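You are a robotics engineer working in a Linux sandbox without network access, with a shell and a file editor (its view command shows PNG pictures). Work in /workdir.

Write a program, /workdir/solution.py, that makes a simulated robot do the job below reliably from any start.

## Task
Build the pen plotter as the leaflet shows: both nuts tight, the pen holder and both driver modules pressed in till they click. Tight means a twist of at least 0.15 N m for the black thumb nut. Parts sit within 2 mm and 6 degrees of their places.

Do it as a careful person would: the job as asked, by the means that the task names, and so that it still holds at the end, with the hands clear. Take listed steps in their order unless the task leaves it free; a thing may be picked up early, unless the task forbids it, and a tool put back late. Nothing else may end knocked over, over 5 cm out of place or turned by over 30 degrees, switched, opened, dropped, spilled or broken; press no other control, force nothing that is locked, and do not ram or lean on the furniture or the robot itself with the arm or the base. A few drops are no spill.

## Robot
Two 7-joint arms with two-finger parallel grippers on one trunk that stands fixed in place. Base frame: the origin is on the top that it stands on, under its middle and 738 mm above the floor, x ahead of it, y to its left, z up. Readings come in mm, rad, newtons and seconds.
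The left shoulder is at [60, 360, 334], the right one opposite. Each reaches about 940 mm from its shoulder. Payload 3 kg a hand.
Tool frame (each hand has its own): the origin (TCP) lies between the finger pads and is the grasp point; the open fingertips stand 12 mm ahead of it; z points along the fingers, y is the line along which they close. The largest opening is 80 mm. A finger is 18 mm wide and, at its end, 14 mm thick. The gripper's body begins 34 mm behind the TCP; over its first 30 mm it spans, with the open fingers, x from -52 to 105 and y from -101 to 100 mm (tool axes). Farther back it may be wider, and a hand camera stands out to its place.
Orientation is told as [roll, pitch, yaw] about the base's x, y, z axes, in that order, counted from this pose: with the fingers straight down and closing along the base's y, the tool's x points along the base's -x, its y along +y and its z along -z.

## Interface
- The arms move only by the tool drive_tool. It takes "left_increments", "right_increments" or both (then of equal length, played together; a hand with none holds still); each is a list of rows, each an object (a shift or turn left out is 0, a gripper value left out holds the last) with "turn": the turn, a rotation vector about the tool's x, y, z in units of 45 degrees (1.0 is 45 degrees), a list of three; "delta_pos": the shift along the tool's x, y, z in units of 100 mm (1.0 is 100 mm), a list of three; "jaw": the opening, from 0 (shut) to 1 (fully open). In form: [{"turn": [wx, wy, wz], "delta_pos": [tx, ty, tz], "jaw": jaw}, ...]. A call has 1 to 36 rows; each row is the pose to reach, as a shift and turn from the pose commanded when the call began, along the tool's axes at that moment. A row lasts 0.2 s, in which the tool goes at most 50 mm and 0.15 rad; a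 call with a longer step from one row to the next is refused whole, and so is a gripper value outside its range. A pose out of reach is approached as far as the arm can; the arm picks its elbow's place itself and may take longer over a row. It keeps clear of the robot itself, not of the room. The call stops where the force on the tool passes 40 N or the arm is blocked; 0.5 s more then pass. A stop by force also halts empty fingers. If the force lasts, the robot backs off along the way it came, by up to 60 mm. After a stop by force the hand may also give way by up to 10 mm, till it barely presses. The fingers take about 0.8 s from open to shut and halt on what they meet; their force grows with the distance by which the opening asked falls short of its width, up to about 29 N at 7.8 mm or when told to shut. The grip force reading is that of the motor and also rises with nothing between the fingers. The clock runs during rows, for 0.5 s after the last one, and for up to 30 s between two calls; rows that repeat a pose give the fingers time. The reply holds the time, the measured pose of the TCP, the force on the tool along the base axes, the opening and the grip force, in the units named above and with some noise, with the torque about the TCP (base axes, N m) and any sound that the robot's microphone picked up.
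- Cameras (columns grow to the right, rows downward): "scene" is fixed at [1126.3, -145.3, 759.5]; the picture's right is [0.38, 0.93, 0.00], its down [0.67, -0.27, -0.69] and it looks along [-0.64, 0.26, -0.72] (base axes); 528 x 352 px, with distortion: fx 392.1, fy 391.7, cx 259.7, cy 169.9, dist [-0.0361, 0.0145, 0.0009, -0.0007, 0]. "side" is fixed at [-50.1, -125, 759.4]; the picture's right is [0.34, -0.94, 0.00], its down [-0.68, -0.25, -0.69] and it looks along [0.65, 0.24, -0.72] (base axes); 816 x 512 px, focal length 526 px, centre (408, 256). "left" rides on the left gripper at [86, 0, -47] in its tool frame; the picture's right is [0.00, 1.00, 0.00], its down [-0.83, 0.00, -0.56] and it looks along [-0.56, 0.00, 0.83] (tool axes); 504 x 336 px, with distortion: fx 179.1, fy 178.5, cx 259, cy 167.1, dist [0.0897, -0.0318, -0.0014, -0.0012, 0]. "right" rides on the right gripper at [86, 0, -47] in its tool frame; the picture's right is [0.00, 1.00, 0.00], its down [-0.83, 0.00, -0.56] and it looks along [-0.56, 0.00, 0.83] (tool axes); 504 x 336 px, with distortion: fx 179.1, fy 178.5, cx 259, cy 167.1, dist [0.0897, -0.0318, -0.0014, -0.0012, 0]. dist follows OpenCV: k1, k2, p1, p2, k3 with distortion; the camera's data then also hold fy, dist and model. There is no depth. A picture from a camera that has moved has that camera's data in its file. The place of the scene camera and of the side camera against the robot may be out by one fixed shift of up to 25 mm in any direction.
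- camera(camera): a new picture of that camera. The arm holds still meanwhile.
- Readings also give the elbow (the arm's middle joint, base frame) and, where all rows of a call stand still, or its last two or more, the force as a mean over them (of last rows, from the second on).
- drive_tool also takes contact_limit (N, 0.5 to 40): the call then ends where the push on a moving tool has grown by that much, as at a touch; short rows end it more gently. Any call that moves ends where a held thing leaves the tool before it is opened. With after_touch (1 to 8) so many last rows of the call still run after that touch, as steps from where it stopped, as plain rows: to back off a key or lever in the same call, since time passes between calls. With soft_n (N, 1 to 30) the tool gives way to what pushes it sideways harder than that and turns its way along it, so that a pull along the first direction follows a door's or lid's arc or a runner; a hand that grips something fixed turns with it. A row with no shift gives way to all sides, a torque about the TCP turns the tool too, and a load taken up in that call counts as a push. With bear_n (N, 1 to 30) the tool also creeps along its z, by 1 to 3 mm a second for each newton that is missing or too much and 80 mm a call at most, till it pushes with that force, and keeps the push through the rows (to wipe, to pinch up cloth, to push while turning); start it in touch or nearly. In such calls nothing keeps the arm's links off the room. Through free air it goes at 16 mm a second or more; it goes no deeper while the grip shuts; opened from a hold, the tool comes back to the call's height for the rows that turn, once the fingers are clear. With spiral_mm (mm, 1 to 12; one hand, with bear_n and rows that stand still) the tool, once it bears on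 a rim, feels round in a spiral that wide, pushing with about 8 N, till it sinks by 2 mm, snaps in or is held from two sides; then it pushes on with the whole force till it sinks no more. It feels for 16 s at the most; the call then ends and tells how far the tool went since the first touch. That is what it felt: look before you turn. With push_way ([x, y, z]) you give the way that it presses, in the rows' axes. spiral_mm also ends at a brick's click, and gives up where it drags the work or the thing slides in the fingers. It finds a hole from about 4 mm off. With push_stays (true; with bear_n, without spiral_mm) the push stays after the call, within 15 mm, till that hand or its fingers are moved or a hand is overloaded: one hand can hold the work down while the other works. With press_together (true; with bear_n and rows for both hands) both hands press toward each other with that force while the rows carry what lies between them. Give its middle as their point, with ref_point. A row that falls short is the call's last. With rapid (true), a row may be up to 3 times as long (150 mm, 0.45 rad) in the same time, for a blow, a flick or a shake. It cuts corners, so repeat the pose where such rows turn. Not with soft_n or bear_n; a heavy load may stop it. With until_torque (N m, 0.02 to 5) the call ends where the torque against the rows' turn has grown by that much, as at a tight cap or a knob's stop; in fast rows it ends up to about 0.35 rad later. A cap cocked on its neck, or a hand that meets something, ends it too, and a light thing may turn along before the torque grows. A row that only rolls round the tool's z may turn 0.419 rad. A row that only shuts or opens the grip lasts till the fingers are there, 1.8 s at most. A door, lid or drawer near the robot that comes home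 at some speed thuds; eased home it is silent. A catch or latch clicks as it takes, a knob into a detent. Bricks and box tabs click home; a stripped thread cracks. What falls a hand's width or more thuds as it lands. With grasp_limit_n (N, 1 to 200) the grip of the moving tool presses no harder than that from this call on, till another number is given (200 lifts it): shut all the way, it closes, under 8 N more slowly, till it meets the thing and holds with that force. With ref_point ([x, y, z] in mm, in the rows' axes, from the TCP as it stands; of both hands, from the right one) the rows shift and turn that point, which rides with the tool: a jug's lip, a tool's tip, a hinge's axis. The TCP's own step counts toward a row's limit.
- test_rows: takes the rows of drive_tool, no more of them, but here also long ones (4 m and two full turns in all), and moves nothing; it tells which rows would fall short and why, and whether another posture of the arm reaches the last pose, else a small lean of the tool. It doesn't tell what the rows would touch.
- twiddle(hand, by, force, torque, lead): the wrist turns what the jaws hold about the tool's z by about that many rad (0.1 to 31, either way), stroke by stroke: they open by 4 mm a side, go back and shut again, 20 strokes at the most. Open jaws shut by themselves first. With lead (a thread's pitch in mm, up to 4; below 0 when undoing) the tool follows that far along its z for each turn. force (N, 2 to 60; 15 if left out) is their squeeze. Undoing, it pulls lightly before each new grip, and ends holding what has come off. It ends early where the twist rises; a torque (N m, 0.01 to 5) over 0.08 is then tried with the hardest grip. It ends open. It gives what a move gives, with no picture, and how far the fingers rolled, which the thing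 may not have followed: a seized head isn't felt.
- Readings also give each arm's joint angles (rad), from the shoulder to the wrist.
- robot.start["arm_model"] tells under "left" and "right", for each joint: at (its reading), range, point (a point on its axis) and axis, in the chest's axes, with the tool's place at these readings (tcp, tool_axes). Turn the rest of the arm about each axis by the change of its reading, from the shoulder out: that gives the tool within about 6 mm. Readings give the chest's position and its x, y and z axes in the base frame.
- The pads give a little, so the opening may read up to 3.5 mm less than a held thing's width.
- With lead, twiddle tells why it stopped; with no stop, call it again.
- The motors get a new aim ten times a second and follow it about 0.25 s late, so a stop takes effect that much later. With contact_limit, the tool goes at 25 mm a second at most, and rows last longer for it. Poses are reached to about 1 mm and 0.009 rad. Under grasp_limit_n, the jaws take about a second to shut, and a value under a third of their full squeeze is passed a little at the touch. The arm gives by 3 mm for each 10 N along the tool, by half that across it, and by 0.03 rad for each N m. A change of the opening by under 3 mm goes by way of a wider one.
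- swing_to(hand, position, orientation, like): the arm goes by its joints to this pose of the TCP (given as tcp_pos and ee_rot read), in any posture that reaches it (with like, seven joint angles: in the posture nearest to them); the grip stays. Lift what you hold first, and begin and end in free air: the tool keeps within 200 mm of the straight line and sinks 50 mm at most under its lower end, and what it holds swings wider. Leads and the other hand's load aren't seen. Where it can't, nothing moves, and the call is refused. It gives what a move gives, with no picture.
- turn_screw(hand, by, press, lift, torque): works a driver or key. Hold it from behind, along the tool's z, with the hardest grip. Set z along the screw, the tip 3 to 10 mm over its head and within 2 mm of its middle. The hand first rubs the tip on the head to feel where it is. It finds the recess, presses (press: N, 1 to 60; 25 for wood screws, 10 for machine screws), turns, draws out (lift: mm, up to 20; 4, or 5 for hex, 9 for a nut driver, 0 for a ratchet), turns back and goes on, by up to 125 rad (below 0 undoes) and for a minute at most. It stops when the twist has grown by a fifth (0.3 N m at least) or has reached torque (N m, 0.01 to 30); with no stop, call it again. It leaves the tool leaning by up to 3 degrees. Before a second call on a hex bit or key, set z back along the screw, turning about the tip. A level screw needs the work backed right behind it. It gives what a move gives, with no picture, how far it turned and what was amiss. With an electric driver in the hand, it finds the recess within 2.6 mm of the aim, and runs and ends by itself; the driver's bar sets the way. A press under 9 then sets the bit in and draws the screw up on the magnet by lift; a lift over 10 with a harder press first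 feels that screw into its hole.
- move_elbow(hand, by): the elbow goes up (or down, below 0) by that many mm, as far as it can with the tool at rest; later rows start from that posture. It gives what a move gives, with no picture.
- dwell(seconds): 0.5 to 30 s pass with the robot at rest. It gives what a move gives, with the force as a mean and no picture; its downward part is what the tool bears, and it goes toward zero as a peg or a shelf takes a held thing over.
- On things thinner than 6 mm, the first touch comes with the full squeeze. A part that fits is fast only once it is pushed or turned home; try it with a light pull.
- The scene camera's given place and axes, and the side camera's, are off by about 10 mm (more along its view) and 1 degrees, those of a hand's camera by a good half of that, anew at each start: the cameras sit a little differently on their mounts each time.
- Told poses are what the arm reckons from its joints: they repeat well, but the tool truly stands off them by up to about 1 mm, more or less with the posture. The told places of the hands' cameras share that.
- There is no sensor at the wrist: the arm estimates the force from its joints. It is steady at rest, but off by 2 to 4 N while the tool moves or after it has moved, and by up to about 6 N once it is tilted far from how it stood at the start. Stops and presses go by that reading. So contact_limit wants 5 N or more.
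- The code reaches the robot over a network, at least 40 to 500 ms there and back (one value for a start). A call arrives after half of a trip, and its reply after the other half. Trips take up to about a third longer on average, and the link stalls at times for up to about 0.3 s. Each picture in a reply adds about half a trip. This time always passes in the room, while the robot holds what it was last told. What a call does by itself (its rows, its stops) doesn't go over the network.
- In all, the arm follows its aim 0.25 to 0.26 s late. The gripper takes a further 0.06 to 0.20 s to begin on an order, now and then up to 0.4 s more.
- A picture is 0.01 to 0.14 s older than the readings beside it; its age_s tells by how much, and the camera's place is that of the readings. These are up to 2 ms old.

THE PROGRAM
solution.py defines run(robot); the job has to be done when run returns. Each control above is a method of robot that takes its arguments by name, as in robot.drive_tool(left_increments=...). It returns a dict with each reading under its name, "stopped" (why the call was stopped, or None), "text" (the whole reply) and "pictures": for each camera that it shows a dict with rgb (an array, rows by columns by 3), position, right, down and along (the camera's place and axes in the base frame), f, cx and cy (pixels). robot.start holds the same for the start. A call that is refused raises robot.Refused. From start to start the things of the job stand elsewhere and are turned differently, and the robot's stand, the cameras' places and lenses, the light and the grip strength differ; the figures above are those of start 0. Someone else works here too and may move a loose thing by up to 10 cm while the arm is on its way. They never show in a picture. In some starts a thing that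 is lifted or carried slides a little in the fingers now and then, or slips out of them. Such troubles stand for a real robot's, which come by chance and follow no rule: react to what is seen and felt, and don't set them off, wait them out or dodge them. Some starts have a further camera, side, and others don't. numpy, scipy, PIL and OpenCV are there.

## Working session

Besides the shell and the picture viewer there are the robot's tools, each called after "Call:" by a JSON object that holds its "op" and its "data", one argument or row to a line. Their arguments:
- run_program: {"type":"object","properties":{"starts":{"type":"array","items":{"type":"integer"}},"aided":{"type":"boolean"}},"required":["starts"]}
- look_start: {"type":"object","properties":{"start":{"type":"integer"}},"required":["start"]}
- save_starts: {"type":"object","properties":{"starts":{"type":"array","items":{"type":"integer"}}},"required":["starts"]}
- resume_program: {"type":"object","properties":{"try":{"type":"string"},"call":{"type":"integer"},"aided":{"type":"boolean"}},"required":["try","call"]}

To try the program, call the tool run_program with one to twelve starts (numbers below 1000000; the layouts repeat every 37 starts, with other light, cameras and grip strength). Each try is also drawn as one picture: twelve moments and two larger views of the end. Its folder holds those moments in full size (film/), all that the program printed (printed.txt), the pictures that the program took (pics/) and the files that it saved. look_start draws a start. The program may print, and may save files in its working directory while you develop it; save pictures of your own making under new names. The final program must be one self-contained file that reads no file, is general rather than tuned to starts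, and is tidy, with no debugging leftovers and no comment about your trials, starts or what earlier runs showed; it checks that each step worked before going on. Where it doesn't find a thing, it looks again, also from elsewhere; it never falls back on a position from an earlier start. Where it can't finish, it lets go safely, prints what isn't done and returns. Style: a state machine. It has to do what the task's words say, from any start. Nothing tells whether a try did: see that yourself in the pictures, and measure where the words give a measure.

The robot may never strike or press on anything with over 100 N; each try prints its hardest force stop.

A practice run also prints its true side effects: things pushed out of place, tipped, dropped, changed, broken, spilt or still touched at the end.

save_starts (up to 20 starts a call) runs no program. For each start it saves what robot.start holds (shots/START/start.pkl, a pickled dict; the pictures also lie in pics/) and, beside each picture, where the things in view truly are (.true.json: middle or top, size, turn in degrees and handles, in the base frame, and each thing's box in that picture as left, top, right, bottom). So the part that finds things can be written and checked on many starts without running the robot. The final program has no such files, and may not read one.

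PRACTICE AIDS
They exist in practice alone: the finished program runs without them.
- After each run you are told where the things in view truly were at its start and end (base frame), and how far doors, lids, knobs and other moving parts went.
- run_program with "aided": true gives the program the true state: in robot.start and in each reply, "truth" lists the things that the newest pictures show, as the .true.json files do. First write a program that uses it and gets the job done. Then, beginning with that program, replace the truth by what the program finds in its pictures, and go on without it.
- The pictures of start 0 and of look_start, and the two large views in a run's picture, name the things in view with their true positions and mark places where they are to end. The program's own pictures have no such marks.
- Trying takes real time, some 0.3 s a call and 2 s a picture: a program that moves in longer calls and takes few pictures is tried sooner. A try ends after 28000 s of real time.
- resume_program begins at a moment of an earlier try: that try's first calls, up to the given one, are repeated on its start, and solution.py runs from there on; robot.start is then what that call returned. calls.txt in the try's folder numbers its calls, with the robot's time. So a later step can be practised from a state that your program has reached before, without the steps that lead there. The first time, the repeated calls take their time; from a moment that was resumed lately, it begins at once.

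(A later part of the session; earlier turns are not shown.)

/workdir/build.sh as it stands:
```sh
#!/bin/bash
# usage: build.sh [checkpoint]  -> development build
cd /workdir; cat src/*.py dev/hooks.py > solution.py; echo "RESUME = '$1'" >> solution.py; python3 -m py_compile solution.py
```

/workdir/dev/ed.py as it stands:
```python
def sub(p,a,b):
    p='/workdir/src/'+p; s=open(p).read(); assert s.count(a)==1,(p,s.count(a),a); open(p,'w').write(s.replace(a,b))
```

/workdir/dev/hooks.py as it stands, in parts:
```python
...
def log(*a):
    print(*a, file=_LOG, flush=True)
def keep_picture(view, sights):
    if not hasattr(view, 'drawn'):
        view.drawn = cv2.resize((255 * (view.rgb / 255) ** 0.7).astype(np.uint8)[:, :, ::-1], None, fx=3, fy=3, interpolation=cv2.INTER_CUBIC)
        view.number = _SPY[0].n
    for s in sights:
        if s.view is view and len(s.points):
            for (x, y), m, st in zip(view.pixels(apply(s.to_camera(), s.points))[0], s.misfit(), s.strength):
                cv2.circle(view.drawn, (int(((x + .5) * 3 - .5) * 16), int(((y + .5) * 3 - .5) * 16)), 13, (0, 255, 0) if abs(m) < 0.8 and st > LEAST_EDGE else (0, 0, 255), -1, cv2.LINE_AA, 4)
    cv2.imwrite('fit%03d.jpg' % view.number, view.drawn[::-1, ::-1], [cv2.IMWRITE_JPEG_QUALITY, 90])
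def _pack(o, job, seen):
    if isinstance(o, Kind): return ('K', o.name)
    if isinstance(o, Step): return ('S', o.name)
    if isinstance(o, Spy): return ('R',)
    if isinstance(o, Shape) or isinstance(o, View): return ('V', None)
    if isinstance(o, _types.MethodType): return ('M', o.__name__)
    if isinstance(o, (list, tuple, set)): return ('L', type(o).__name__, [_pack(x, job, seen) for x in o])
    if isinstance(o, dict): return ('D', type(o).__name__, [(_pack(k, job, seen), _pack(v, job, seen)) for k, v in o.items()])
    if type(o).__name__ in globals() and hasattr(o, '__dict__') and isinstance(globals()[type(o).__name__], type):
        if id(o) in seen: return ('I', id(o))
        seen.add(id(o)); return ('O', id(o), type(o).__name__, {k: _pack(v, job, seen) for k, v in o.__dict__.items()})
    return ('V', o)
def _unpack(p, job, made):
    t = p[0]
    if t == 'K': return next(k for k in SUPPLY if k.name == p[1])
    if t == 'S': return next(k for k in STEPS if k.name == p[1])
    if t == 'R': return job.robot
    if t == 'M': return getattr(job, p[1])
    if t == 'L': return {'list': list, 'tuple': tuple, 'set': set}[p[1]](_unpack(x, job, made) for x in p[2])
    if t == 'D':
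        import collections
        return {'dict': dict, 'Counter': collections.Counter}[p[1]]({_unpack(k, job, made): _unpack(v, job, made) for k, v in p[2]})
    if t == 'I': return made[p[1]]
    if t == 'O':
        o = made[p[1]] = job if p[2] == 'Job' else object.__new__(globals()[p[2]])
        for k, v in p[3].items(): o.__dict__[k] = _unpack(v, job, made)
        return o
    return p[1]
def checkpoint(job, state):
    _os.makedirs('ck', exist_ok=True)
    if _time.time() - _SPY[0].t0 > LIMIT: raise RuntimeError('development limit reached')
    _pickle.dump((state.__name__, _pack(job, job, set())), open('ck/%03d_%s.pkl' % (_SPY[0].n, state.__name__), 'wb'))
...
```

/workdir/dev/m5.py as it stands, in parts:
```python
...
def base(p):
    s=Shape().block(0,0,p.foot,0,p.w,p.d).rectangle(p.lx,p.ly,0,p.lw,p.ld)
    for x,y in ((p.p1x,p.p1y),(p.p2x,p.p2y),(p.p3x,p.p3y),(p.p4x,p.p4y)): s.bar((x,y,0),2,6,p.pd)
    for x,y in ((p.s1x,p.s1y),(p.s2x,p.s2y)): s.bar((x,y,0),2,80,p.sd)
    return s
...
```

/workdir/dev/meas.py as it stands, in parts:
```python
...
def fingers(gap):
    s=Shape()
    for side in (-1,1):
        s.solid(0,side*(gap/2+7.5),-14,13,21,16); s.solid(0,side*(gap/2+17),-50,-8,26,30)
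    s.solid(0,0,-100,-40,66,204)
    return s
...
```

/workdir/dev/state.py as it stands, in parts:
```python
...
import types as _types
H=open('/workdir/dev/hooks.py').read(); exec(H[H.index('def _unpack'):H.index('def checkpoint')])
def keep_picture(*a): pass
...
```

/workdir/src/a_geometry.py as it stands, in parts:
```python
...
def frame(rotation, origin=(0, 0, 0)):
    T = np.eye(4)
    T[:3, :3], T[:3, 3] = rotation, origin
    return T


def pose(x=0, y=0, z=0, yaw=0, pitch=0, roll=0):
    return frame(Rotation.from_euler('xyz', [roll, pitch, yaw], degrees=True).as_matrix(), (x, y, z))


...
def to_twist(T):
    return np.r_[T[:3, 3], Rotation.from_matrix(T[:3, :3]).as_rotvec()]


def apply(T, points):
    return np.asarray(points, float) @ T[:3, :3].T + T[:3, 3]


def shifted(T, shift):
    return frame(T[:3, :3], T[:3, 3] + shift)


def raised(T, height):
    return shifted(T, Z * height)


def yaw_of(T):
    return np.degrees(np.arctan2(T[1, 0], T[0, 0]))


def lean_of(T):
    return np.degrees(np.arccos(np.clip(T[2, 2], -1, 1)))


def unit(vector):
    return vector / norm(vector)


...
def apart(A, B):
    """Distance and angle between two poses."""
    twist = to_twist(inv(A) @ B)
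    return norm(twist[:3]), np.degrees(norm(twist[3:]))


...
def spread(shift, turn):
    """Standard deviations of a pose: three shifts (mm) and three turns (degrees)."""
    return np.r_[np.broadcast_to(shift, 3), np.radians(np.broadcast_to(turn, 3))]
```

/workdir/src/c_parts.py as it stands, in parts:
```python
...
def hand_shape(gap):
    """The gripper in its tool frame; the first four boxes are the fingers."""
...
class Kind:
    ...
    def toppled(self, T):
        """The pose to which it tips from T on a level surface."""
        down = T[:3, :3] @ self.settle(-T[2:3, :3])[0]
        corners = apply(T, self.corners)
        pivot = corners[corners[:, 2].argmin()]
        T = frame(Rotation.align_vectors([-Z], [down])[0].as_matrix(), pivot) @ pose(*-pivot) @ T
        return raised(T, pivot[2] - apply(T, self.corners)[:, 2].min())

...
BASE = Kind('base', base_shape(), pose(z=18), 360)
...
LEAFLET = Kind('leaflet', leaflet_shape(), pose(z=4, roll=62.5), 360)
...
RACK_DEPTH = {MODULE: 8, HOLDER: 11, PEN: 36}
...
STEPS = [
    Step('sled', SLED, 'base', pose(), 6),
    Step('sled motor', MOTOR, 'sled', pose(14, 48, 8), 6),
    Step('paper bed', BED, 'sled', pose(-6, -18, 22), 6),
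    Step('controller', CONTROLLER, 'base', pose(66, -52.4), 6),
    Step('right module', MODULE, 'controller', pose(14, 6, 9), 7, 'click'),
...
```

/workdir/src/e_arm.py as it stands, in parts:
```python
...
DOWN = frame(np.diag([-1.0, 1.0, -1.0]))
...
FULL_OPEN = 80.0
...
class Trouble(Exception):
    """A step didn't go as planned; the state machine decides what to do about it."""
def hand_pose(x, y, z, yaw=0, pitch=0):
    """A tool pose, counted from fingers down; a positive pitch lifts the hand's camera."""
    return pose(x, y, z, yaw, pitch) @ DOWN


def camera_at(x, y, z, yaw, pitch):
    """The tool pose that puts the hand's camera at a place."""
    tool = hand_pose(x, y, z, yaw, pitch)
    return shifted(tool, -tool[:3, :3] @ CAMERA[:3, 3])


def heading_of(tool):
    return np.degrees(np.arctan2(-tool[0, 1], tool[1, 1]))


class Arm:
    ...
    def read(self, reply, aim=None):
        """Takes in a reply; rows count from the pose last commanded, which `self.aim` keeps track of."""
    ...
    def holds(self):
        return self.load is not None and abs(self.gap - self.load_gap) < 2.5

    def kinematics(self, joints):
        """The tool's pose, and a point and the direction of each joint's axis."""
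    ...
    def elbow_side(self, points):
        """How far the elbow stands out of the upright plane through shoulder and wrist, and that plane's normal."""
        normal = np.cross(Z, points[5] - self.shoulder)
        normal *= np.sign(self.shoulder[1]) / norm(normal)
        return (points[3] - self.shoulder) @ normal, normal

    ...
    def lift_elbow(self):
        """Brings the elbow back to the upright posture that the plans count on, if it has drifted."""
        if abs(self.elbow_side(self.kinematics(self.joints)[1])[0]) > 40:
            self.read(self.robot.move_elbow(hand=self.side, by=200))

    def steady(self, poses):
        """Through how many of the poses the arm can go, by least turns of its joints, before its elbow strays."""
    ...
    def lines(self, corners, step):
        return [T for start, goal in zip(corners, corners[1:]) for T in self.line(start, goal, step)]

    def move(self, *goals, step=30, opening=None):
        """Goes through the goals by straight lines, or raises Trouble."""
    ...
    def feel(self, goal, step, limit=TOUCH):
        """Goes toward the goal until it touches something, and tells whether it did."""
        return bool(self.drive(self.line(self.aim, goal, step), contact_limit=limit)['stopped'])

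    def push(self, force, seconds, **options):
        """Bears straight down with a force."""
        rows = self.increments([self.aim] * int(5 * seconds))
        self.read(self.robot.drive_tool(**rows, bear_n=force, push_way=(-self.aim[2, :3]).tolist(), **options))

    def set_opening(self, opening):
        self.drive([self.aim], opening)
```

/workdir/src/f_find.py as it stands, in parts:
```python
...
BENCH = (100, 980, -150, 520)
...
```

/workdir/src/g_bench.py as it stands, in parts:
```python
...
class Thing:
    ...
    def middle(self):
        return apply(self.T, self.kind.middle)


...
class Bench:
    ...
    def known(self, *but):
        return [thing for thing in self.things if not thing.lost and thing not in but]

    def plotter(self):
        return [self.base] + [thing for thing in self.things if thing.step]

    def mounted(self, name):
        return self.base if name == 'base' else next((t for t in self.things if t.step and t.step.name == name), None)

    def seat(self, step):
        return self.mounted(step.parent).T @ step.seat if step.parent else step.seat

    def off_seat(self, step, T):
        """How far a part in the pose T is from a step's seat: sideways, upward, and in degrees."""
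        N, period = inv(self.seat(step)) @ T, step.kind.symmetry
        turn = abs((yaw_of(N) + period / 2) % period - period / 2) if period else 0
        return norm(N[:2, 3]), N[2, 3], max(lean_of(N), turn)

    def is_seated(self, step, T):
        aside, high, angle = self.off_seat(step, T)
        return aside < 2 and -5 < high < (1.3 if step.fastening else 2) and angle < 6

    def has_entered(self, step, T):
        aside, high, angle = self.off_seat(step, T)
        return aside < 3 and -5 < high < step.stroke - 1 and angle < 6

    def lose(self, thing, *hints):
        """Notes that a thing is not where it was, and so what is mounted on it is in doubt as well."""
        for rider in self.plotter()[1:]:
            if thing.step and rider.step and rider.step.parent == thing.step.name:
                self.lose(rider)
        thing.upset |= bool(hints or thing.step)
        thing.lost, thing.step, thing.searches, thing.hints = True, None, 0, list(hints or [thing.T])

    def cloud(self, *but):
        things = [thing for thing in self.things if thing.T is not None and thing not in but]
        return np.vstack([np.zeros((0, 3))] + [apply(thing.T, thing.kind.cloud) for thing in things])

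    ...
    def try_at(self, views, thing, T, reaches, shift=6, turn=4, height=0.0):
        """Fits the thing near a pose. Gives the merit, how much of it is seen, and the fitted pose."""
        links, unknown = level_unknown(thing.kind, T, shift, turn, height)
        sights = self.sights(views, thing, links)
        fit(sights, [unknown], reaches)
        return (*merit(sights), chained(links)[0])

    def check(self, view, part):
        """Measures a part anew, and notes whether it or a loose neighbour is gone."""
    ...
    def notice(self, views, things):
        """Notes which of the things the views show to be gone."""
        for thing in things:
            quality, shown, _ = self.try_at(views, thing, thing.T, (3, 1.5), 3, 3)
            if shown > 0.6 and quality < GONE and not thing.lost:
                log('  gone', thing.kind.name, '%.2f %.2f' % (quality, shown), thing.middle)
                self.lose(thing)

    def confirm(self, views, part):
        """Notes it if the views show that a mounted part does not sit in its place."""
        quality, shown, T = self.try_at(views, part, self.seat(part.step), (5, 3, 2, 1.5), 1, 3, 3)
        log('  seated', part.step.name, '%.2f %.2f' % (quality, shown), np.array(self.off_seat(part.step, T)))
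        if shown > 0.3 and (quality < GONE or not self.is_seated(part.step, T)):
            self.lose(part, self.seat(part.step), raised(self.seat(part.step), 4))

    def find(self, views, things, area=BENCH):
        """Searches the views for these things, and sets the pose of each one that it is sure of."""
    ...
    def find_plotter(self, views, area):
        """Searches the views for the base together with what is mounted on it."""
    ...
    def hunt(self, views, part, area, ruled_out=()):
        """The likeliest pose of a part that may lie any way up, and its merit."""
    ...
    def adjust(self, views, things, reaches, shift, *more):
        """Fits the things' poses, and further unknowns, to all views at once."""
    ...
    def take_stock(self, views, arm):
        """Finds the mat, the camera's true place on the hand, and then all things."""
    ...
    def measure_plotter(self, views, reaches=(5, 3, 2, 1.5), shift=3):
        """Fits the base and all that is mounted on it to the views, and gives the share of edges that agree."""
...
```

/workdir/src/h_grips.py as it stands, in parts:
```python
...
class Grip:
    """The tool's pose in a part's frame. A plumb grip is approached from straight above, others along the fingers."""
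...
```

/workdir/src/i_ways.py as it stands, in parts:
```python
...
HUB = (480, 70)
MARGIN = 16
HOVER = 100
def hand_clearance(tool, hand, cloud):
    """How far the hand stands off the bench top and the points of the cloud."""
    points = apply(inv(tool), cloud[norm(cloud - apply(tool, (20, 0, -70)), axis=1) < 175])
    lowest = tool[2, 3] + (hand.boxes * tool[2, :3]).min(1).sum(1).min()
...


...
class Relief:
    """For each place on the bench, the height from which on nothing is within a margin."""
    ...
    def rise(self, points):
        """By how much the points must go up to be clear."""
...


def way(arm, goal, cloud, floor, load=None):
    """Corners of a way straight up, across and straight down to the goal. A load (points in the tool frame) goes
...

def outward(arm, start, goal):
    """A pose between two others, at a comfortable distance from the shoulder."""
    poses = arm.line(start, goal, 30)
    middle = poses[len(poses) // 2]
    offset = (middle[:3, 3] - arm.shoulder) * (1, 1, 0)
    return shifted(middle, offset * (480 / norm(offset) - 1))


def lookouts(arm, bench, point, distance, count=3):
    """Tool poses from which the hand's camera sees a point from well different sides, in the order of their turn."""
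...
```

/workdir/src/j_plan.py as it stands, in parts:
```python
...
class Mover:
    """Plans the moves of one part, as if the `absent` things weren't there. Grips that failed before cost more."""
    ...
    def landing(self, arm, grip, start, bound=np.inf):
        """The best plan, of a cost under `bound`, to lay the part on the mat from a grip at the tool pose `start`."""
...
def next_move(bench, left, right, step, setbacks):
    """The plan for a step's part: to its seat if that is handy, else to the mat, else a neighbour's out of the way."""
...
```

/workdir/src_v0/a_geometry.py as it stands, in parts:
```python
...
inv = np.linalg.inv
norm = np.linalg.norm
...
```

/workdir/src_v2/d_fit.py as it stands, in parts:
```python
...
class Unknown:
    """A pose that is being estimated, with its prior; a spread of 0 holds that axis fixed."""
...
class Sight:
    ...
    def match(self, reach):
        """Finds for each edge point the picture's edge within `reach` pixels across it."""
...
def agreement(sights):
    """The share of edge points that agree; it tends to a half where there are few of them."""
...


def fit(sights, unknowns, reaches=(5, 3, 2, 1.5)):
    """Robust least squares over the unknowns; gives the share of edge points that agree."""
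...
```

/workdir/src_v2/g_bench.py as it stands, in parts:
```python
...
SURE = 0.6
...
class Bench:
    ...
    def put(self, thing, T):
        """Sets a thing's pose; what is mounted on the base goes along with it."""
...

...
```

```bash
cat > /workdir/src/k_job.py <<'E'
# ----------------------------------------------------------------------------
# The job, as a state machine: each state is a method that gives the next one
# ----------------------------------------------------------------------------

PARKED = {'left': hand_pose(600, 330, 400), 'right': hand_pose(450, -480, 330)}
SURVEY = [(650, 110, 270, 0, 0), (720, 170, 260, -90, 10), (520, 200, 260, -90, 10), (330, 190, 260, -90, 10),
          (420, 110, 260, -170, 10), (330, 100, 260, -5, 10), (520, 90, 280, 85, 15)]
CALIBRATION = [(380, 0, 240, 0, 10), (480, -40, 240, 90, 15), (560, 20, 220, 170, 10)]
FAR, NEAR = 220, 85
LOW_FLOOR, HIGH_FLOOR = 40, 115
SEATED = 2.0
NUT_TRAVEL = 6.3
MOST_TRIES, MOST_SEARCHES, MOST_TROUBLES = 24, 3, 80


def around(point, reach):
    return point[0] - reach, point[0] + reach, point[1] - reach, point[1] + reach


class Job:
    def __init__(self, robot):
        self.robot = robot
        self.left, self.right = Arm(robot, 'left'), Arm(robot, 'right')
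        self.bench = Bench(robot)
        self.arm = self.left
        self.due = self.plan = self.origin = self.hold = self.hold_seen = None
        self.tries, self.setbacks = Counter(), []
        self.troubles = self.fumbles = 0
        self.inspected = self.ending = False
        self.state = self.survey

    def run(self):
        while self.state and self.troubles < MOST_TROUBLES:
            log('==', self.state.__name__, self.plan and self.plan.step.name)
            checkpoint(self, self.state)
            try:
                self.state = self.state()
            except (Trouble, self.robot.Refused) as trouble:
                print(f'{self.state.__name__}: {trouble}')
                log('TROUBLE', trouble)
                self.troubles += 1
                self.state = self.recover
        undone = [step.name for step in STEPS if not self.bench.mounted(step.name)]
        print(f'not done: {", ".join(undone)}' if undone else 'the plotter is built')

    # Moving and looking

    def travel(self, goal, floor, step=40, opening=None):
        arm = self.arm
        arm.lift_elbow()
        load = apply(self.hold, arm.load.kind.cloud) if arm.load else None
        poses = arm.lines([arm.aim] + way(arm, goal, self.bench.cloud(arm.load), floor, load), step)
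        poses = thinned(poses, step)
        while poses:
            count = arm.steady(poses)
            arm.move(*poses[:count], step=step + 5, opening=opening)
            poses = poses[count:]
            if poses:
                arm.lift_elbow()
        log('  elbow %.0f' % arm.elbow_side(arm.kinematics(arm.joints)[1])[0], arm.joints)

    def use(self, arm):
        """Parks the other arm, and measures this one's camera if that is yet to be done."""
        if arm is not self.arm:
            self.travel(PARKED[self.arm.side], 280)
            self.arm = arm
        if not arm.calibrated:
            views = self.look_from([camera_at(*place) for place in CALIBRATION], 170)
            quality = self.bench.adjust(views, self.bench.known(), (12, 9, 7, 5, 3, 2, 1.5), 0.3, arm.mount)
            log('calibrated', quality, to_twist(arm.mount.T))
            if quality < SURE:
                raise Trouble(f'the {arm.side} camera does not show what was expected')
            arm.calibrated = True

    def look_from(self, tools, floor=HIGH_FLOOR):
        views = []
        for tool in tools:
            self.travel(tool, floor, opening=FULL_OPEN)
            views.append(self.bench.view(self.arm))
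        return views

    def look_round(self, point, distance):
        """Views of a point from several sides; none if neither hand gets there."""
        for arm in (self.left, self.right):
            if len(lookouts(arm, self.bench, point, distance)) > 1:
                self.use(arm)
                return self.look_from(lookouts(arm, self.bench, point, distance))
        return []

    def look_over(self):
        return self.look_from([camera_at(*place) for place in SURVEY], 170)

    # Finding

    def survey(self):
        left, self.bench = self.left, Bench(self.robot)
        self.right.move(PARKED['right'], step=45)
        left.move(raised(left.aim, 380 - left.aim[2, 3]), hand_pose(600, 150, 380), step=45)
        quality = self.bench.take_stock(self.look_over(), left)
        log('stock', quality, to_twist(left.mount.T), [t.kind.name for t in self.bench.things if t.lost])
        if quality < SURE:
            raise Trouble('the pictures of the bench do not agree')
        left.calibrated = True
        return self.choose

    def wanted(self):
        """The lost thing to search for next: each one once, and again those that the work can't do without."""
        lost = [thing for thing in self.bench.things if thing.lost]
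        needed = [BASE] + [self.due.kind] if self.due else [BASE]
        for thing in self.bench.known(*self.bench.plotter()[1:]):
            needed = [kind for kind in needed if kind is not thing.kind]
        lost = [thing for thing in lost if thing.searches < (MOST_SEARCHES if thing.kind in needed else 1)]
        return min(lost, key=lambda thing: (thing.searches, thing.kind is not BASE), default=None)

    def search(self):
        """Looks for a lost thing round the place where it was, and then all over the bench."""
        thing = self.wanted()
        thing.searches += 1
        ruled_out = []
        if thing.T is not None:
            place = np.r_[thing.middle[:2], 20]
            self.spot(thing, self.look_round(place, FAR + 30 * (thing.searches - 1)), around(place, 200), ruled_out)
        if thing.lost:
            self.use(self.left)
            self.spot(thing, self.look_over(), BENCH, ruled_out)
        thing.upset = True
        return self.choose

    def spot(self, thing, views, area, ruled_out):
        """Finds a thing in views from afar; one that may lie any way up is then looked at from near by."""
        bench = self.bench
        if not views:
            return
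        if thing is bench.base and len(bench.plotter()) > 1:
            return bench.find_plotter(views, area)
        bench.notice(views, [other for other in bench.known(*bench.plotter()) if other.kind is not LEAFLET])
        bench.find(views, [other for other in bench.things if other.lost and not (other.upset and other.kind.pinches)
                           and (other is not bench.base or len(bench.plotter()) == 1)], area)
        was = thing.T
        for _ in range(2 if thing.lost and thing.kind.pinches else 0):
            thing.T, _ = bench.hunt(views, thing, area, ruled_out)
            near = self.look_round(thing.middle, NEAR)
            if near:
                if norm(thing.middle - bench.base.middle) < 200:
                    bench.measure_plotter(near)
                T, quality = bench.hunt(near, thing, around(thing.middle, 30 + thing.kind.size / 3))
                log('  hunted', thing.kind.name, '%.2f' % quality, apply(T, thing.kind.middle), 'lean %.0f yaw %.0f' % (lean_of(T), yaw_of(T)))
                for view in near: keep_picture(view, [s for s in bench.sights([view], thing, [T]) if not s.match(1.5)])
                if quality > SURE:
                    return bench.put(thing, T)
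            ruled_out.append(thing.middle)
            thing.T = was

    # Planning

    def choose(self):
        bench, self.plan = self.bench, None
        self.due = step = next((step for step in STEPS if not bench.mounted(step.name)), None)
        if self.ending:
            return self.finish
        if self.wanted():
            return self.search
        if step is None:
            return self.finish if self.inspected else self.inspect
        self.tries[step.name] += 1
        if bench.base.lost or self.tries[step.name] > MOST_TRIES:
            return self.give_up
        for part in bench.known(*bench.plotter()):
            if part.kind is step.kind and bench.is_seated(step, part.T) and (part.fastened or not step.fastening):
                part.step = step
                return self.choose
        self.plan = plan = next_move(bench, self.left, self.right, step, self.setbacks)
        if plan is None and self.setbacks:
            self.setbacks = []
            return self.choose
        if plan is None:
            return self.give_up
        log('plan %.0f' % plan.cost, plan.arm.side, plan.part.kind.name, plan.step.name, 'w %.0f' % plan.grip.width, plan.grip.tool[:3, 3], 'turns %.0f %.0f' % (plan.source_turn, plan.target_turn), 'from', attitude(self.grasp_pose()), 'to', attitude(bench.seat(plan.step) @ pose(yaw=plan.target_turn) @ plan.grip.tool), 'lean %.0f -> %.0f' % (lean_of(plan.part.T), lean_of(bench.seat(plan.step))))
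        return self.approach

    # Picking up

    def grasp_pose(self):
        return self.plan.part.T @ pose(yaw=self.plan.source_turn) @ self.plan.grip.tool

    def approach(self):
        """Comes down toward the part, and measures it again from two heights."""
        self.use(self.plan.arm)
        arm, bench, part, grip = self.arm, self.bench, self.plan.part, self.plan.grip
        tool = self.grasp_pose()
        away = grip.away(tool)
        self.travel(shifted(tool, away * np.clip(124 - tool[2, 3], 50, HOVER)), HIGH_FLOOR, 35, FULL_OPEN)
        points = apply(part.T, part.kind.cloud) - tool[:3, 3]
        close = 22 + max(5, (points @ away)[norm(np.cross(points, away), axis=1) < 65].max())
        roomy = hand_clearance(shifted(tool, away * close), hand_shape(FULL_OPEN), bench.cloud(part)) > 8
        if not roomy:
            arm.set_opening(grip.opening)
        for opening in (FULL_OPEN if roomy else grip.opening, grip.opening):
            bench.check(bench.view(arm), part)
            if part.lost or self.wanted():
                return self.choose
            arm.move(shifted(self.grasp_pose(), away * close), step=20, opening=opening)
        return self.grasp

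    def grasp(self):
        arm, bench, plan = self.arm, self.bench, self.plan
        part, goal = plan.part, self.grasp_pose()
        self.origin, self.hold = part.T, None
        if arm.feel(goal, 4) and apart(arm.tool, goal)[0] > 2:
            raise Trouble('the fingers met something on their way')
        arm.set_opening(0)
        if not -4 < arm.gap - plan.grip.width < 2.5:
            raise Trouble(f'the fingers closed to {arm.gap:.0f} mm')
        centred = shifted(goal, goal[:3, 1] * ((arm.tool - goal)[:3, 3] @ goal[:3, 1]))
        self.hold = inv(arm.tool) @ centred @ inv(plan.grip.tool)
        arm.load, arm.load_gap, part.fastened, self.fumbles = part, arm.gap, False, 0
        view = bench.view(arm)
        seen = Unknown(np.eye(4), spread((1.5, 0.5, 2), (0.5, 4, 1)))
        sights = bench.sights([view], part, view.hand + [seen, self.hold])
        fit(sights, [seen])
        log('  gripped %.2f' % agreement(sights), to_twist(seen.T) * [1, 1, 1, 57, 57, 57])
        keep_picture(view, sights)
        self.hold_seen = seen.T @ self.hold
        if plan.step.parent and bench.has_entered(plan.step, part.T):
            turns = part.kind.turns(bench.seat(plan.step))
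            plan.target_turn = min(turns, key=lambda turn: apart(self.seated_tool(turn), arm.tool)[1])
            return self.insert
        return self.lift

    def lift(self):
        """Frees the part, straight up unless something overhangs it."""
        arm, part = self.arm, self.plan.part
        points = apply(arm.tool, np.vstack([hand_shape(arm.gap).cloud(8), apply(self.hold, part.kind.cloud)]))
        overhung = not self.plan.grip.plumb and Relief(self.bench.cloud(part), 0).rise(points) > 30
        way_out = -arm.tool[:3, 2] * 70 if overhung else Z * (8 + RACK_DEPTH.get(part.kind, 4))
        if arm.feel(shifted(arm.aim, way_out), 5, 15):
            arm.load = self.hold = None
            raise Trouble(f'the {part.kind.name} does not come free')
        return self.carry

    # Putting in place

    def seated_tool(self, turn=None):
        turn = self.plan.target_turn if turn is None else turn
        return self.bench.seat(self.plan.step) @ pose(yaw=turn) @ inv(self.hold)

    def height_left(self):
        return (self.arm.tool @ self.hold)[2, 3] - self.bench.seat(self.plan.step)[2, 3]

    def carry(self):
        floor = HIGH_FLOOR if self.bench.base.lost else LOW_FLOOR
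        self.travel(raised(self.seated_tool(), self.plan.step.stroke + MARGIN), floor, 25)
        return self.align

    def follow_slide(self, view):
        """Fits the held part to a view; what has changed since it was gripped is a slide in the fingers."""
        down = unit(-self.arm.tool[2, :3] * (1, 0, 1))
        F, fits = frame(np.c_[np.cross(Y, down), Y, down], 8 * Z), []
        for depth in (0, 3, 6, 9):
            slide = Unknown(pose(z=depth), spread((0.3 if self.plan.grip.plumb else 2, 0.2, 2), (0.3, 3, 0.3)))
            sights = self.bench.sights([view], self.plan.part, view.hand + [F, slide, inv(F) @ self.hold_seen])
            fits.append((fit(sights, [slide], (4, 2.5, 1.5)) - 0.005 * depth, slide.T))
        quality, slide = max(fits, key=lambda f: f[0])
        distance, angle = apart(slide, np.eye(4))
        log('  load', np.array([f[0] for f in fits]), to_twist(slide) * [1, 1, 1, 57, 57, 57], 'middle', apply(self.arm.tool @ F @ slide @ inv(F) @ self.hold, self.plan.part.kind.middle))
        if quality > SURE - 0.1 and (distance > 1 or angle > 1.5):
            log('  SLID')
            self.hold, self.hold_seen = (F @ slide @ inv(F) @ hold for hold in (self.hold, self.hold_seen))

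    def align(self):
        """Measures part and plotter from just above the seat, and brings the part down to its mouth."""
        arm, bench, step = self.arm, self.bench, self.plan.step
        for above in (4, 2) if step.parent else (4,):
            view = bench.view(arm)
            self.follow_slide(view)
            if step.parent and bench.measure_plotter([view]) < SURE:
                bench.lose(bench.base)
                return self.set_down
            if step.fastening == 'screw' and lean_of(self.hold @ DOWN) > 3:
                return self.set_down
            arm.feel(raised(self.seated_tool(), step.stroke + above), 4, 8)
        return self.insert

    def insert(self):
        arm, step = self.arm, self.plan.step
        arm.heard, rim = '', step.stroke - 2.5
        arm.feel(raised(self.seated_tool(), max(-3, min(step.stroke - 9, self.height_left() - 3))), 1.2, 8)
        log('  left %.1f' % self.height_left(), (arm.tool - self.seated_tool())[:2, 3])
        if not step.parent:
            return self.release
        if self.height_left() > rim:
            arm.push(10, 1.5)
            log('  pushed %.1f' % self.height_left(), (arm.tool - self.seated_tool())[:2, 3])
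        if self.height_left() > rim and step.fastening != 'screw':
            arm.push(10, 1, spiral_mm=3)
            log('  spiral %.1f' % self.height_left(), (arm.tool - self.seated_tool())[:2, 3])
        if step.fastening:
            return self.click if step.fastening == 'click' else self.screw
        for _ in range(3):
            if self.height_left() > SEATED:
                arm.feel(raised(arm.tool, -self.height_left() - 4), 3, 10)
                log('  on %.1f' % self.height_left(), (arm.tool - self.seated_tool())[:2, 3])
            if self.height_left() > SEATED:
                arm.push(10, 1.5)
        if self.height_left() > SEATED:
            raise Trouble(f'the {step.name} does not go in')
        return self.release

    def click(self):
        arm = self.arm
        for force in (25, 30):
            if 'snap' not in arm.heard:
                arm.push(force, 2)
                log('  clicked %.1f' % self.height_left(), arm.heard)
        if 'snap' not in arm.heard and self.height_left() > 1:
            raise Trouble(f'the {self.plan.step.name} does not click in')
        self.plan.part.fastened = True
        return self.release

    def screw(self):
        """Runs the nut down two turns at a time, and in between sets the hand back on the stud's axis."""
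        arm, bench, part, step = self.arm, self.bench, self.plan.part, self.plan.step
        arm.load, self.hold = None, inv(self.plan.grip.tool)
        for _ in range(8):
            stop = arm.read(self.robot.twiddle(hand=arm.side, by=13, lead=1.0, torque=0.25))['stopped'] or ''
            view, part.T = bench.view(arm), raised(bench.seat(step), NUT_TRAVEL / 2)
            bench.measure_plotter([view])
            quality, shown, part.T = bench.try_at([view], part, raised(bench.seat(step), 3), (6, 4, 2, 1.5), 0.5, 0, 4)
            log('  twiddle %.1f' % self.height_left(), (arm.tool - self.seated_tool())[:2, 3], '%.2f %.2f' % (quality, shown), np.array(bench.off_seat(step, part.T)))
            if quality < GONE and shown > 0.3:
                raise Trouble(f'the {step.name} is not on its stud')
            if 'torque asked' in stop or 'too hard' in stop:
                part.fastened = True
                return self.release
            arm.move(hand_pose(*raised(self.seated_tool(), NUT_TRAVEL)[:3, 3], heading_of(arm.aim)), step=5)
        raise Trouble(f'the {step.name} does not get tight')

    def withdraw(self):
        """Opens the fingers and backs away."""
        arm, grip = self.arm, self.plan.grip
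        arm.load = None
        arm.set_opening(max(arm.gap, grip.opening))
        arm.move(shifted(arm.aim, grip.away(arm.aim) * (30 if grip.plumb else 70)), step=10)

    def release(self):
        bench, part, step = self.bench, self.plan.part, self.plan.step
        as_planned = step.name != 'landing' and abs(self.height_left()) < 4
        part.T = bench.seat(step) if step.parent or as_planned else self.arm.tool @ self.hold
        if step.parent:
            part.step, self.inspected = step, False
        elif not as_planned:
            bench.lose(part, part.kind.toppled(bench.seat(step)))
        self.withdraw()
        if step.parent:
            view = bench.view(self.arm)
            bench.measure_plotter([view])
            bench.confirm([view], part)
        return self.choose

    # Recovering

    def recover(self):
        """After a trouble: tries again with what the hand holds, or else frees the hand and plans anew."""
        arm, plan = self.arm, self.plan
        self.tries[self.due.name if self.due else 'look'] += 1
        self.ending |= self.tries['look'] > MOST_TRIES
        if not self.left.calibrated:
            return self.survey if self.tries['look'] < MOST_SEARCHES else None
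        if arm.holds():
            self.fumbles += 1
            return (self.carry, self.set_down, self.set_down, self.let_go)[min(self.fumbles, 4) - 1]
        if plan and not arm.load:
            self.setbacks.append(plan)
        if plan and self.origin is not None and not plan.part.step:
            seats = [raised(self.bench.seat(plan.step), height) for height in (0, 4)] if plan.step.parent else []
            self.bench.lose(plan.part, self.origin, *seats)
            if arm.load:
                plan.part.T = shifted(arm.tool @ self.hold, -Z * (arm.tool @ self.hold)[2, 3])
        return self.back_off

    def back_off(self):
        try:
            if self.plan and self.origin is not None:
                self.withdraw()
        finally:
            self.arm.load = self.plan = self.origin = None
        return self.choose

    def set_down(self):
        """Takes the held part to the mat, to begin with it afresh."""
        arm, plan = self.arm, self.plan
        if plan.step.parent:
            self.setbacks.append(plan)
        grip = Grip(inv(self.hold), plan.grip.width)
        self.plan = Mover(self.bench, plan.part, []).landing(arm, grip, arm.aim) or plan
        return self.let_go if self.plan is plan else self.carry

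    def let_go(self):
        """Lowers the held part onto whatever is under it, and leaves it there."""
        arm, part = self.arm, self.plan.part
        if self.fumbles < 5:
            arm.feel(raised(arm.aim, -apply(arm.aim @ self.hold, part.kind.corners)[:, 2].min()), 5, 8)
        part.T = arm.tool @ self.hold
        self.bench.lose(part, part.T)
        return self.back_off

    # Ending

    def inspect(self):
        """Looks at the whole plotter once more; what is amiss is then searched for and done again."""
        bench = self.bench
        views = self.look_round(apply(bench.base.T, 50 * Z), 150)
        if views and bench.measure_plotter(views) < SURE:
            bench.lose(bench.base)
        else:
            for part in bench.plotter()[1:]:
                if part.step and not part.fastened:
                    bench.confirm(views, part)
        self.inspected = True
        return self.choose

    def give_up(self):
        print(f'cannot get on with the {self.due.name}')
        self.ending = True
        return self.finish

    def finish(self):
        self.ending = True
        self.use(self.left)
        self.travel(hand_pose(*HUB, 300), 200)
        return None


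def run(robot):
    Job(robot).run()


E
cd /workdir/dev; python3 - <<'E'
from ed import sub
sub('i_ways.py','''def outward(arm, start, goal):''','''def thinned(poses, step):
    """As few of the poses as keep them within a step of each other, and within 3 mm of all that are left out."""
    kept, skipped = poses[:1], []
    for T in poses[1:]:
        chord = T[:3, 3] - kept[-1][:3, 3]
        astray = any(norm(np.cross((S - kept[-1])[:3, 3], chord)) > 3 * norm(chord) for S in skipped)
        if skipped and (astray or norm(chord) > step or apart(kept[-1], T)[1] > 7):
            kept, skipped = kept + skipped[-1:], []
        skipped.append(T)
    return kept + skipped[-1:]


def outward(arm, start, goal):''')
E
python3 - <<'E'
p='/workdir/dev/hooks.py'; s=open(p).read()
s=s.replace('''def keep_picture(''','''def attitude(T):
    return '%s h%.0f p%.0f r%.0f' % (T[:3, 3].round(), heading_of(T), np.degrees(np.arctan2(T[2, 0], -T[2, 2])), np.degrees(np.arcsin(T[2, 1])))
def keep_picture(''',1)
s=s.replace('''    if isinstance(o, Step): return ('S', o.name)''','''    if isinstance(o, Step) and o.parent: return ('S', o.name)
    if isinstance(o, ConvexHull): return ('H', o.points[o.vertices])''')
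s=s.replace('''    if t == 'R': return job.robot''','''    if t == 'H': return ConvexHull(p[1])
    if t == 'R': return job.robot''')
open(p,'w').write(s)
E
cd /workdir; ./build.sh; wc -l src/*.py
```

```text
    94 src/a_geometry.py
   174 src/b_shape.py
   222 src/c_parts.py
   194 src/d_fit.py
   199 src/e_arm.py
   136 src/f_find.py
   173 src/f_hunt.py
   287 src/g_bench.py
   131 src/h_grips.py
   135 src/i_ways.py
   187 src/j_plan.py
   437 src/k_job.py
  2369 total
```

```bash
cd /workdir && ls . src dev runs && wc -l src/*.py dev/*.py && cat build.sh
```

```text
.:
__pycache__
build.sh
dev
pics
runs
shots
solution.py
src
src_v0
src_v1
src_v2
start0
v

dev:
cam.py
cases.py
col.pkl
col.py
col2.pkl
col2.py
crop.py
det.py
droptest.py
ed.py
h1.py
h2.py
h3.py
hooks.py
ik.py
j1.py
lg.sh
lib0.py
m1.pkl
m1.py
m2.py
m3.pkl
m3.py
m4.py
m5.pkl
m5.py
meas.py
mont.py
off.py
p2.py
p3.py
pl.py
q.py
see.py
sl.py
sliptest.py
sliptest2.py
sm.py
state.py
tape.py
truth.py
x1.py

runs:
003_start1
004_start0
005_start0
006_start0
007_start0
008_start0
009_start0
009_start1
009_start11
009_start13
009_start2
009_start5
009_start7
009_start9
010_start1
011_start1
012_start1
013_start1
014_start1
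015_start2
015_start3
015_start4
016_start10
016_start11
016_start12
016_start5
016_start6
016_start7
016_start8
016_start9
017_start10
017_start5
017_start8
018_start11
018_start4
018_start7

src:
a_geometry.py
b_shape.py
c_parts.py
d_fit.py
e_arm.py
f_find.py
f_hunt.py
g_bench.py
h_grips.py
i_ways.py
j_plan.py
k_job.py
    94 src/a_geometry.py
   174 src/b_shape.py
   222 src/c_parts.py
   194 src/d_fit.py
   199 src/e_arm.py
   136 src/f_find.py
   173 src/f_hunt.py
   287 src/g_bench.py
   131 src/h_grips.py
   135 src/i_ways.py
   187 src/j_plan.py
   437 src/k_job.py
    16 dev/cam.py
    15 dev/cases.py
    17 dev/col.py
    31 dev/col2.py
     9 dev/crop.py
    16 dev/det.py
    36 dev/droptest.py
     2 dev/ed.py
    14 dev/h1.py
    20 dev/h2.py
    25 dev/h3.py
   114 dev/hooks.py
    28 dev/ik.py
     6 dev/j1.py
    38 dev/lib0.py
    18 dev/m1.py
    15 dev/m2.py
    95 dev/m3.py
    12 dev/m4.py
    98 dev/m5.py
    40 dev/meas.py
     9 dev/mont.py
    52 dev/off.py
    27 dev/p2.py
    10 dev/p3.py
    18 dev/pl.py
    12 dev/q.py
    19 dev/see.py
    21 dev/sl.py
    34 dev/sliptest.py
    34 dev/sliptest2.py
    21 dev/sm.py
    13 dev/state.py
     7 dev/tape.py
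     7 dev/truth.py
    19 dev/x1.py
  3337 total
#!/bin/bash
# usage: build.sh [checkpoint]  -> development build
cd /workdir; cat src/*.py dev/hooks.py > solution.py; echo "RESUME = '$1'" >> solution.py; python3 -m py_compile solution.py
```

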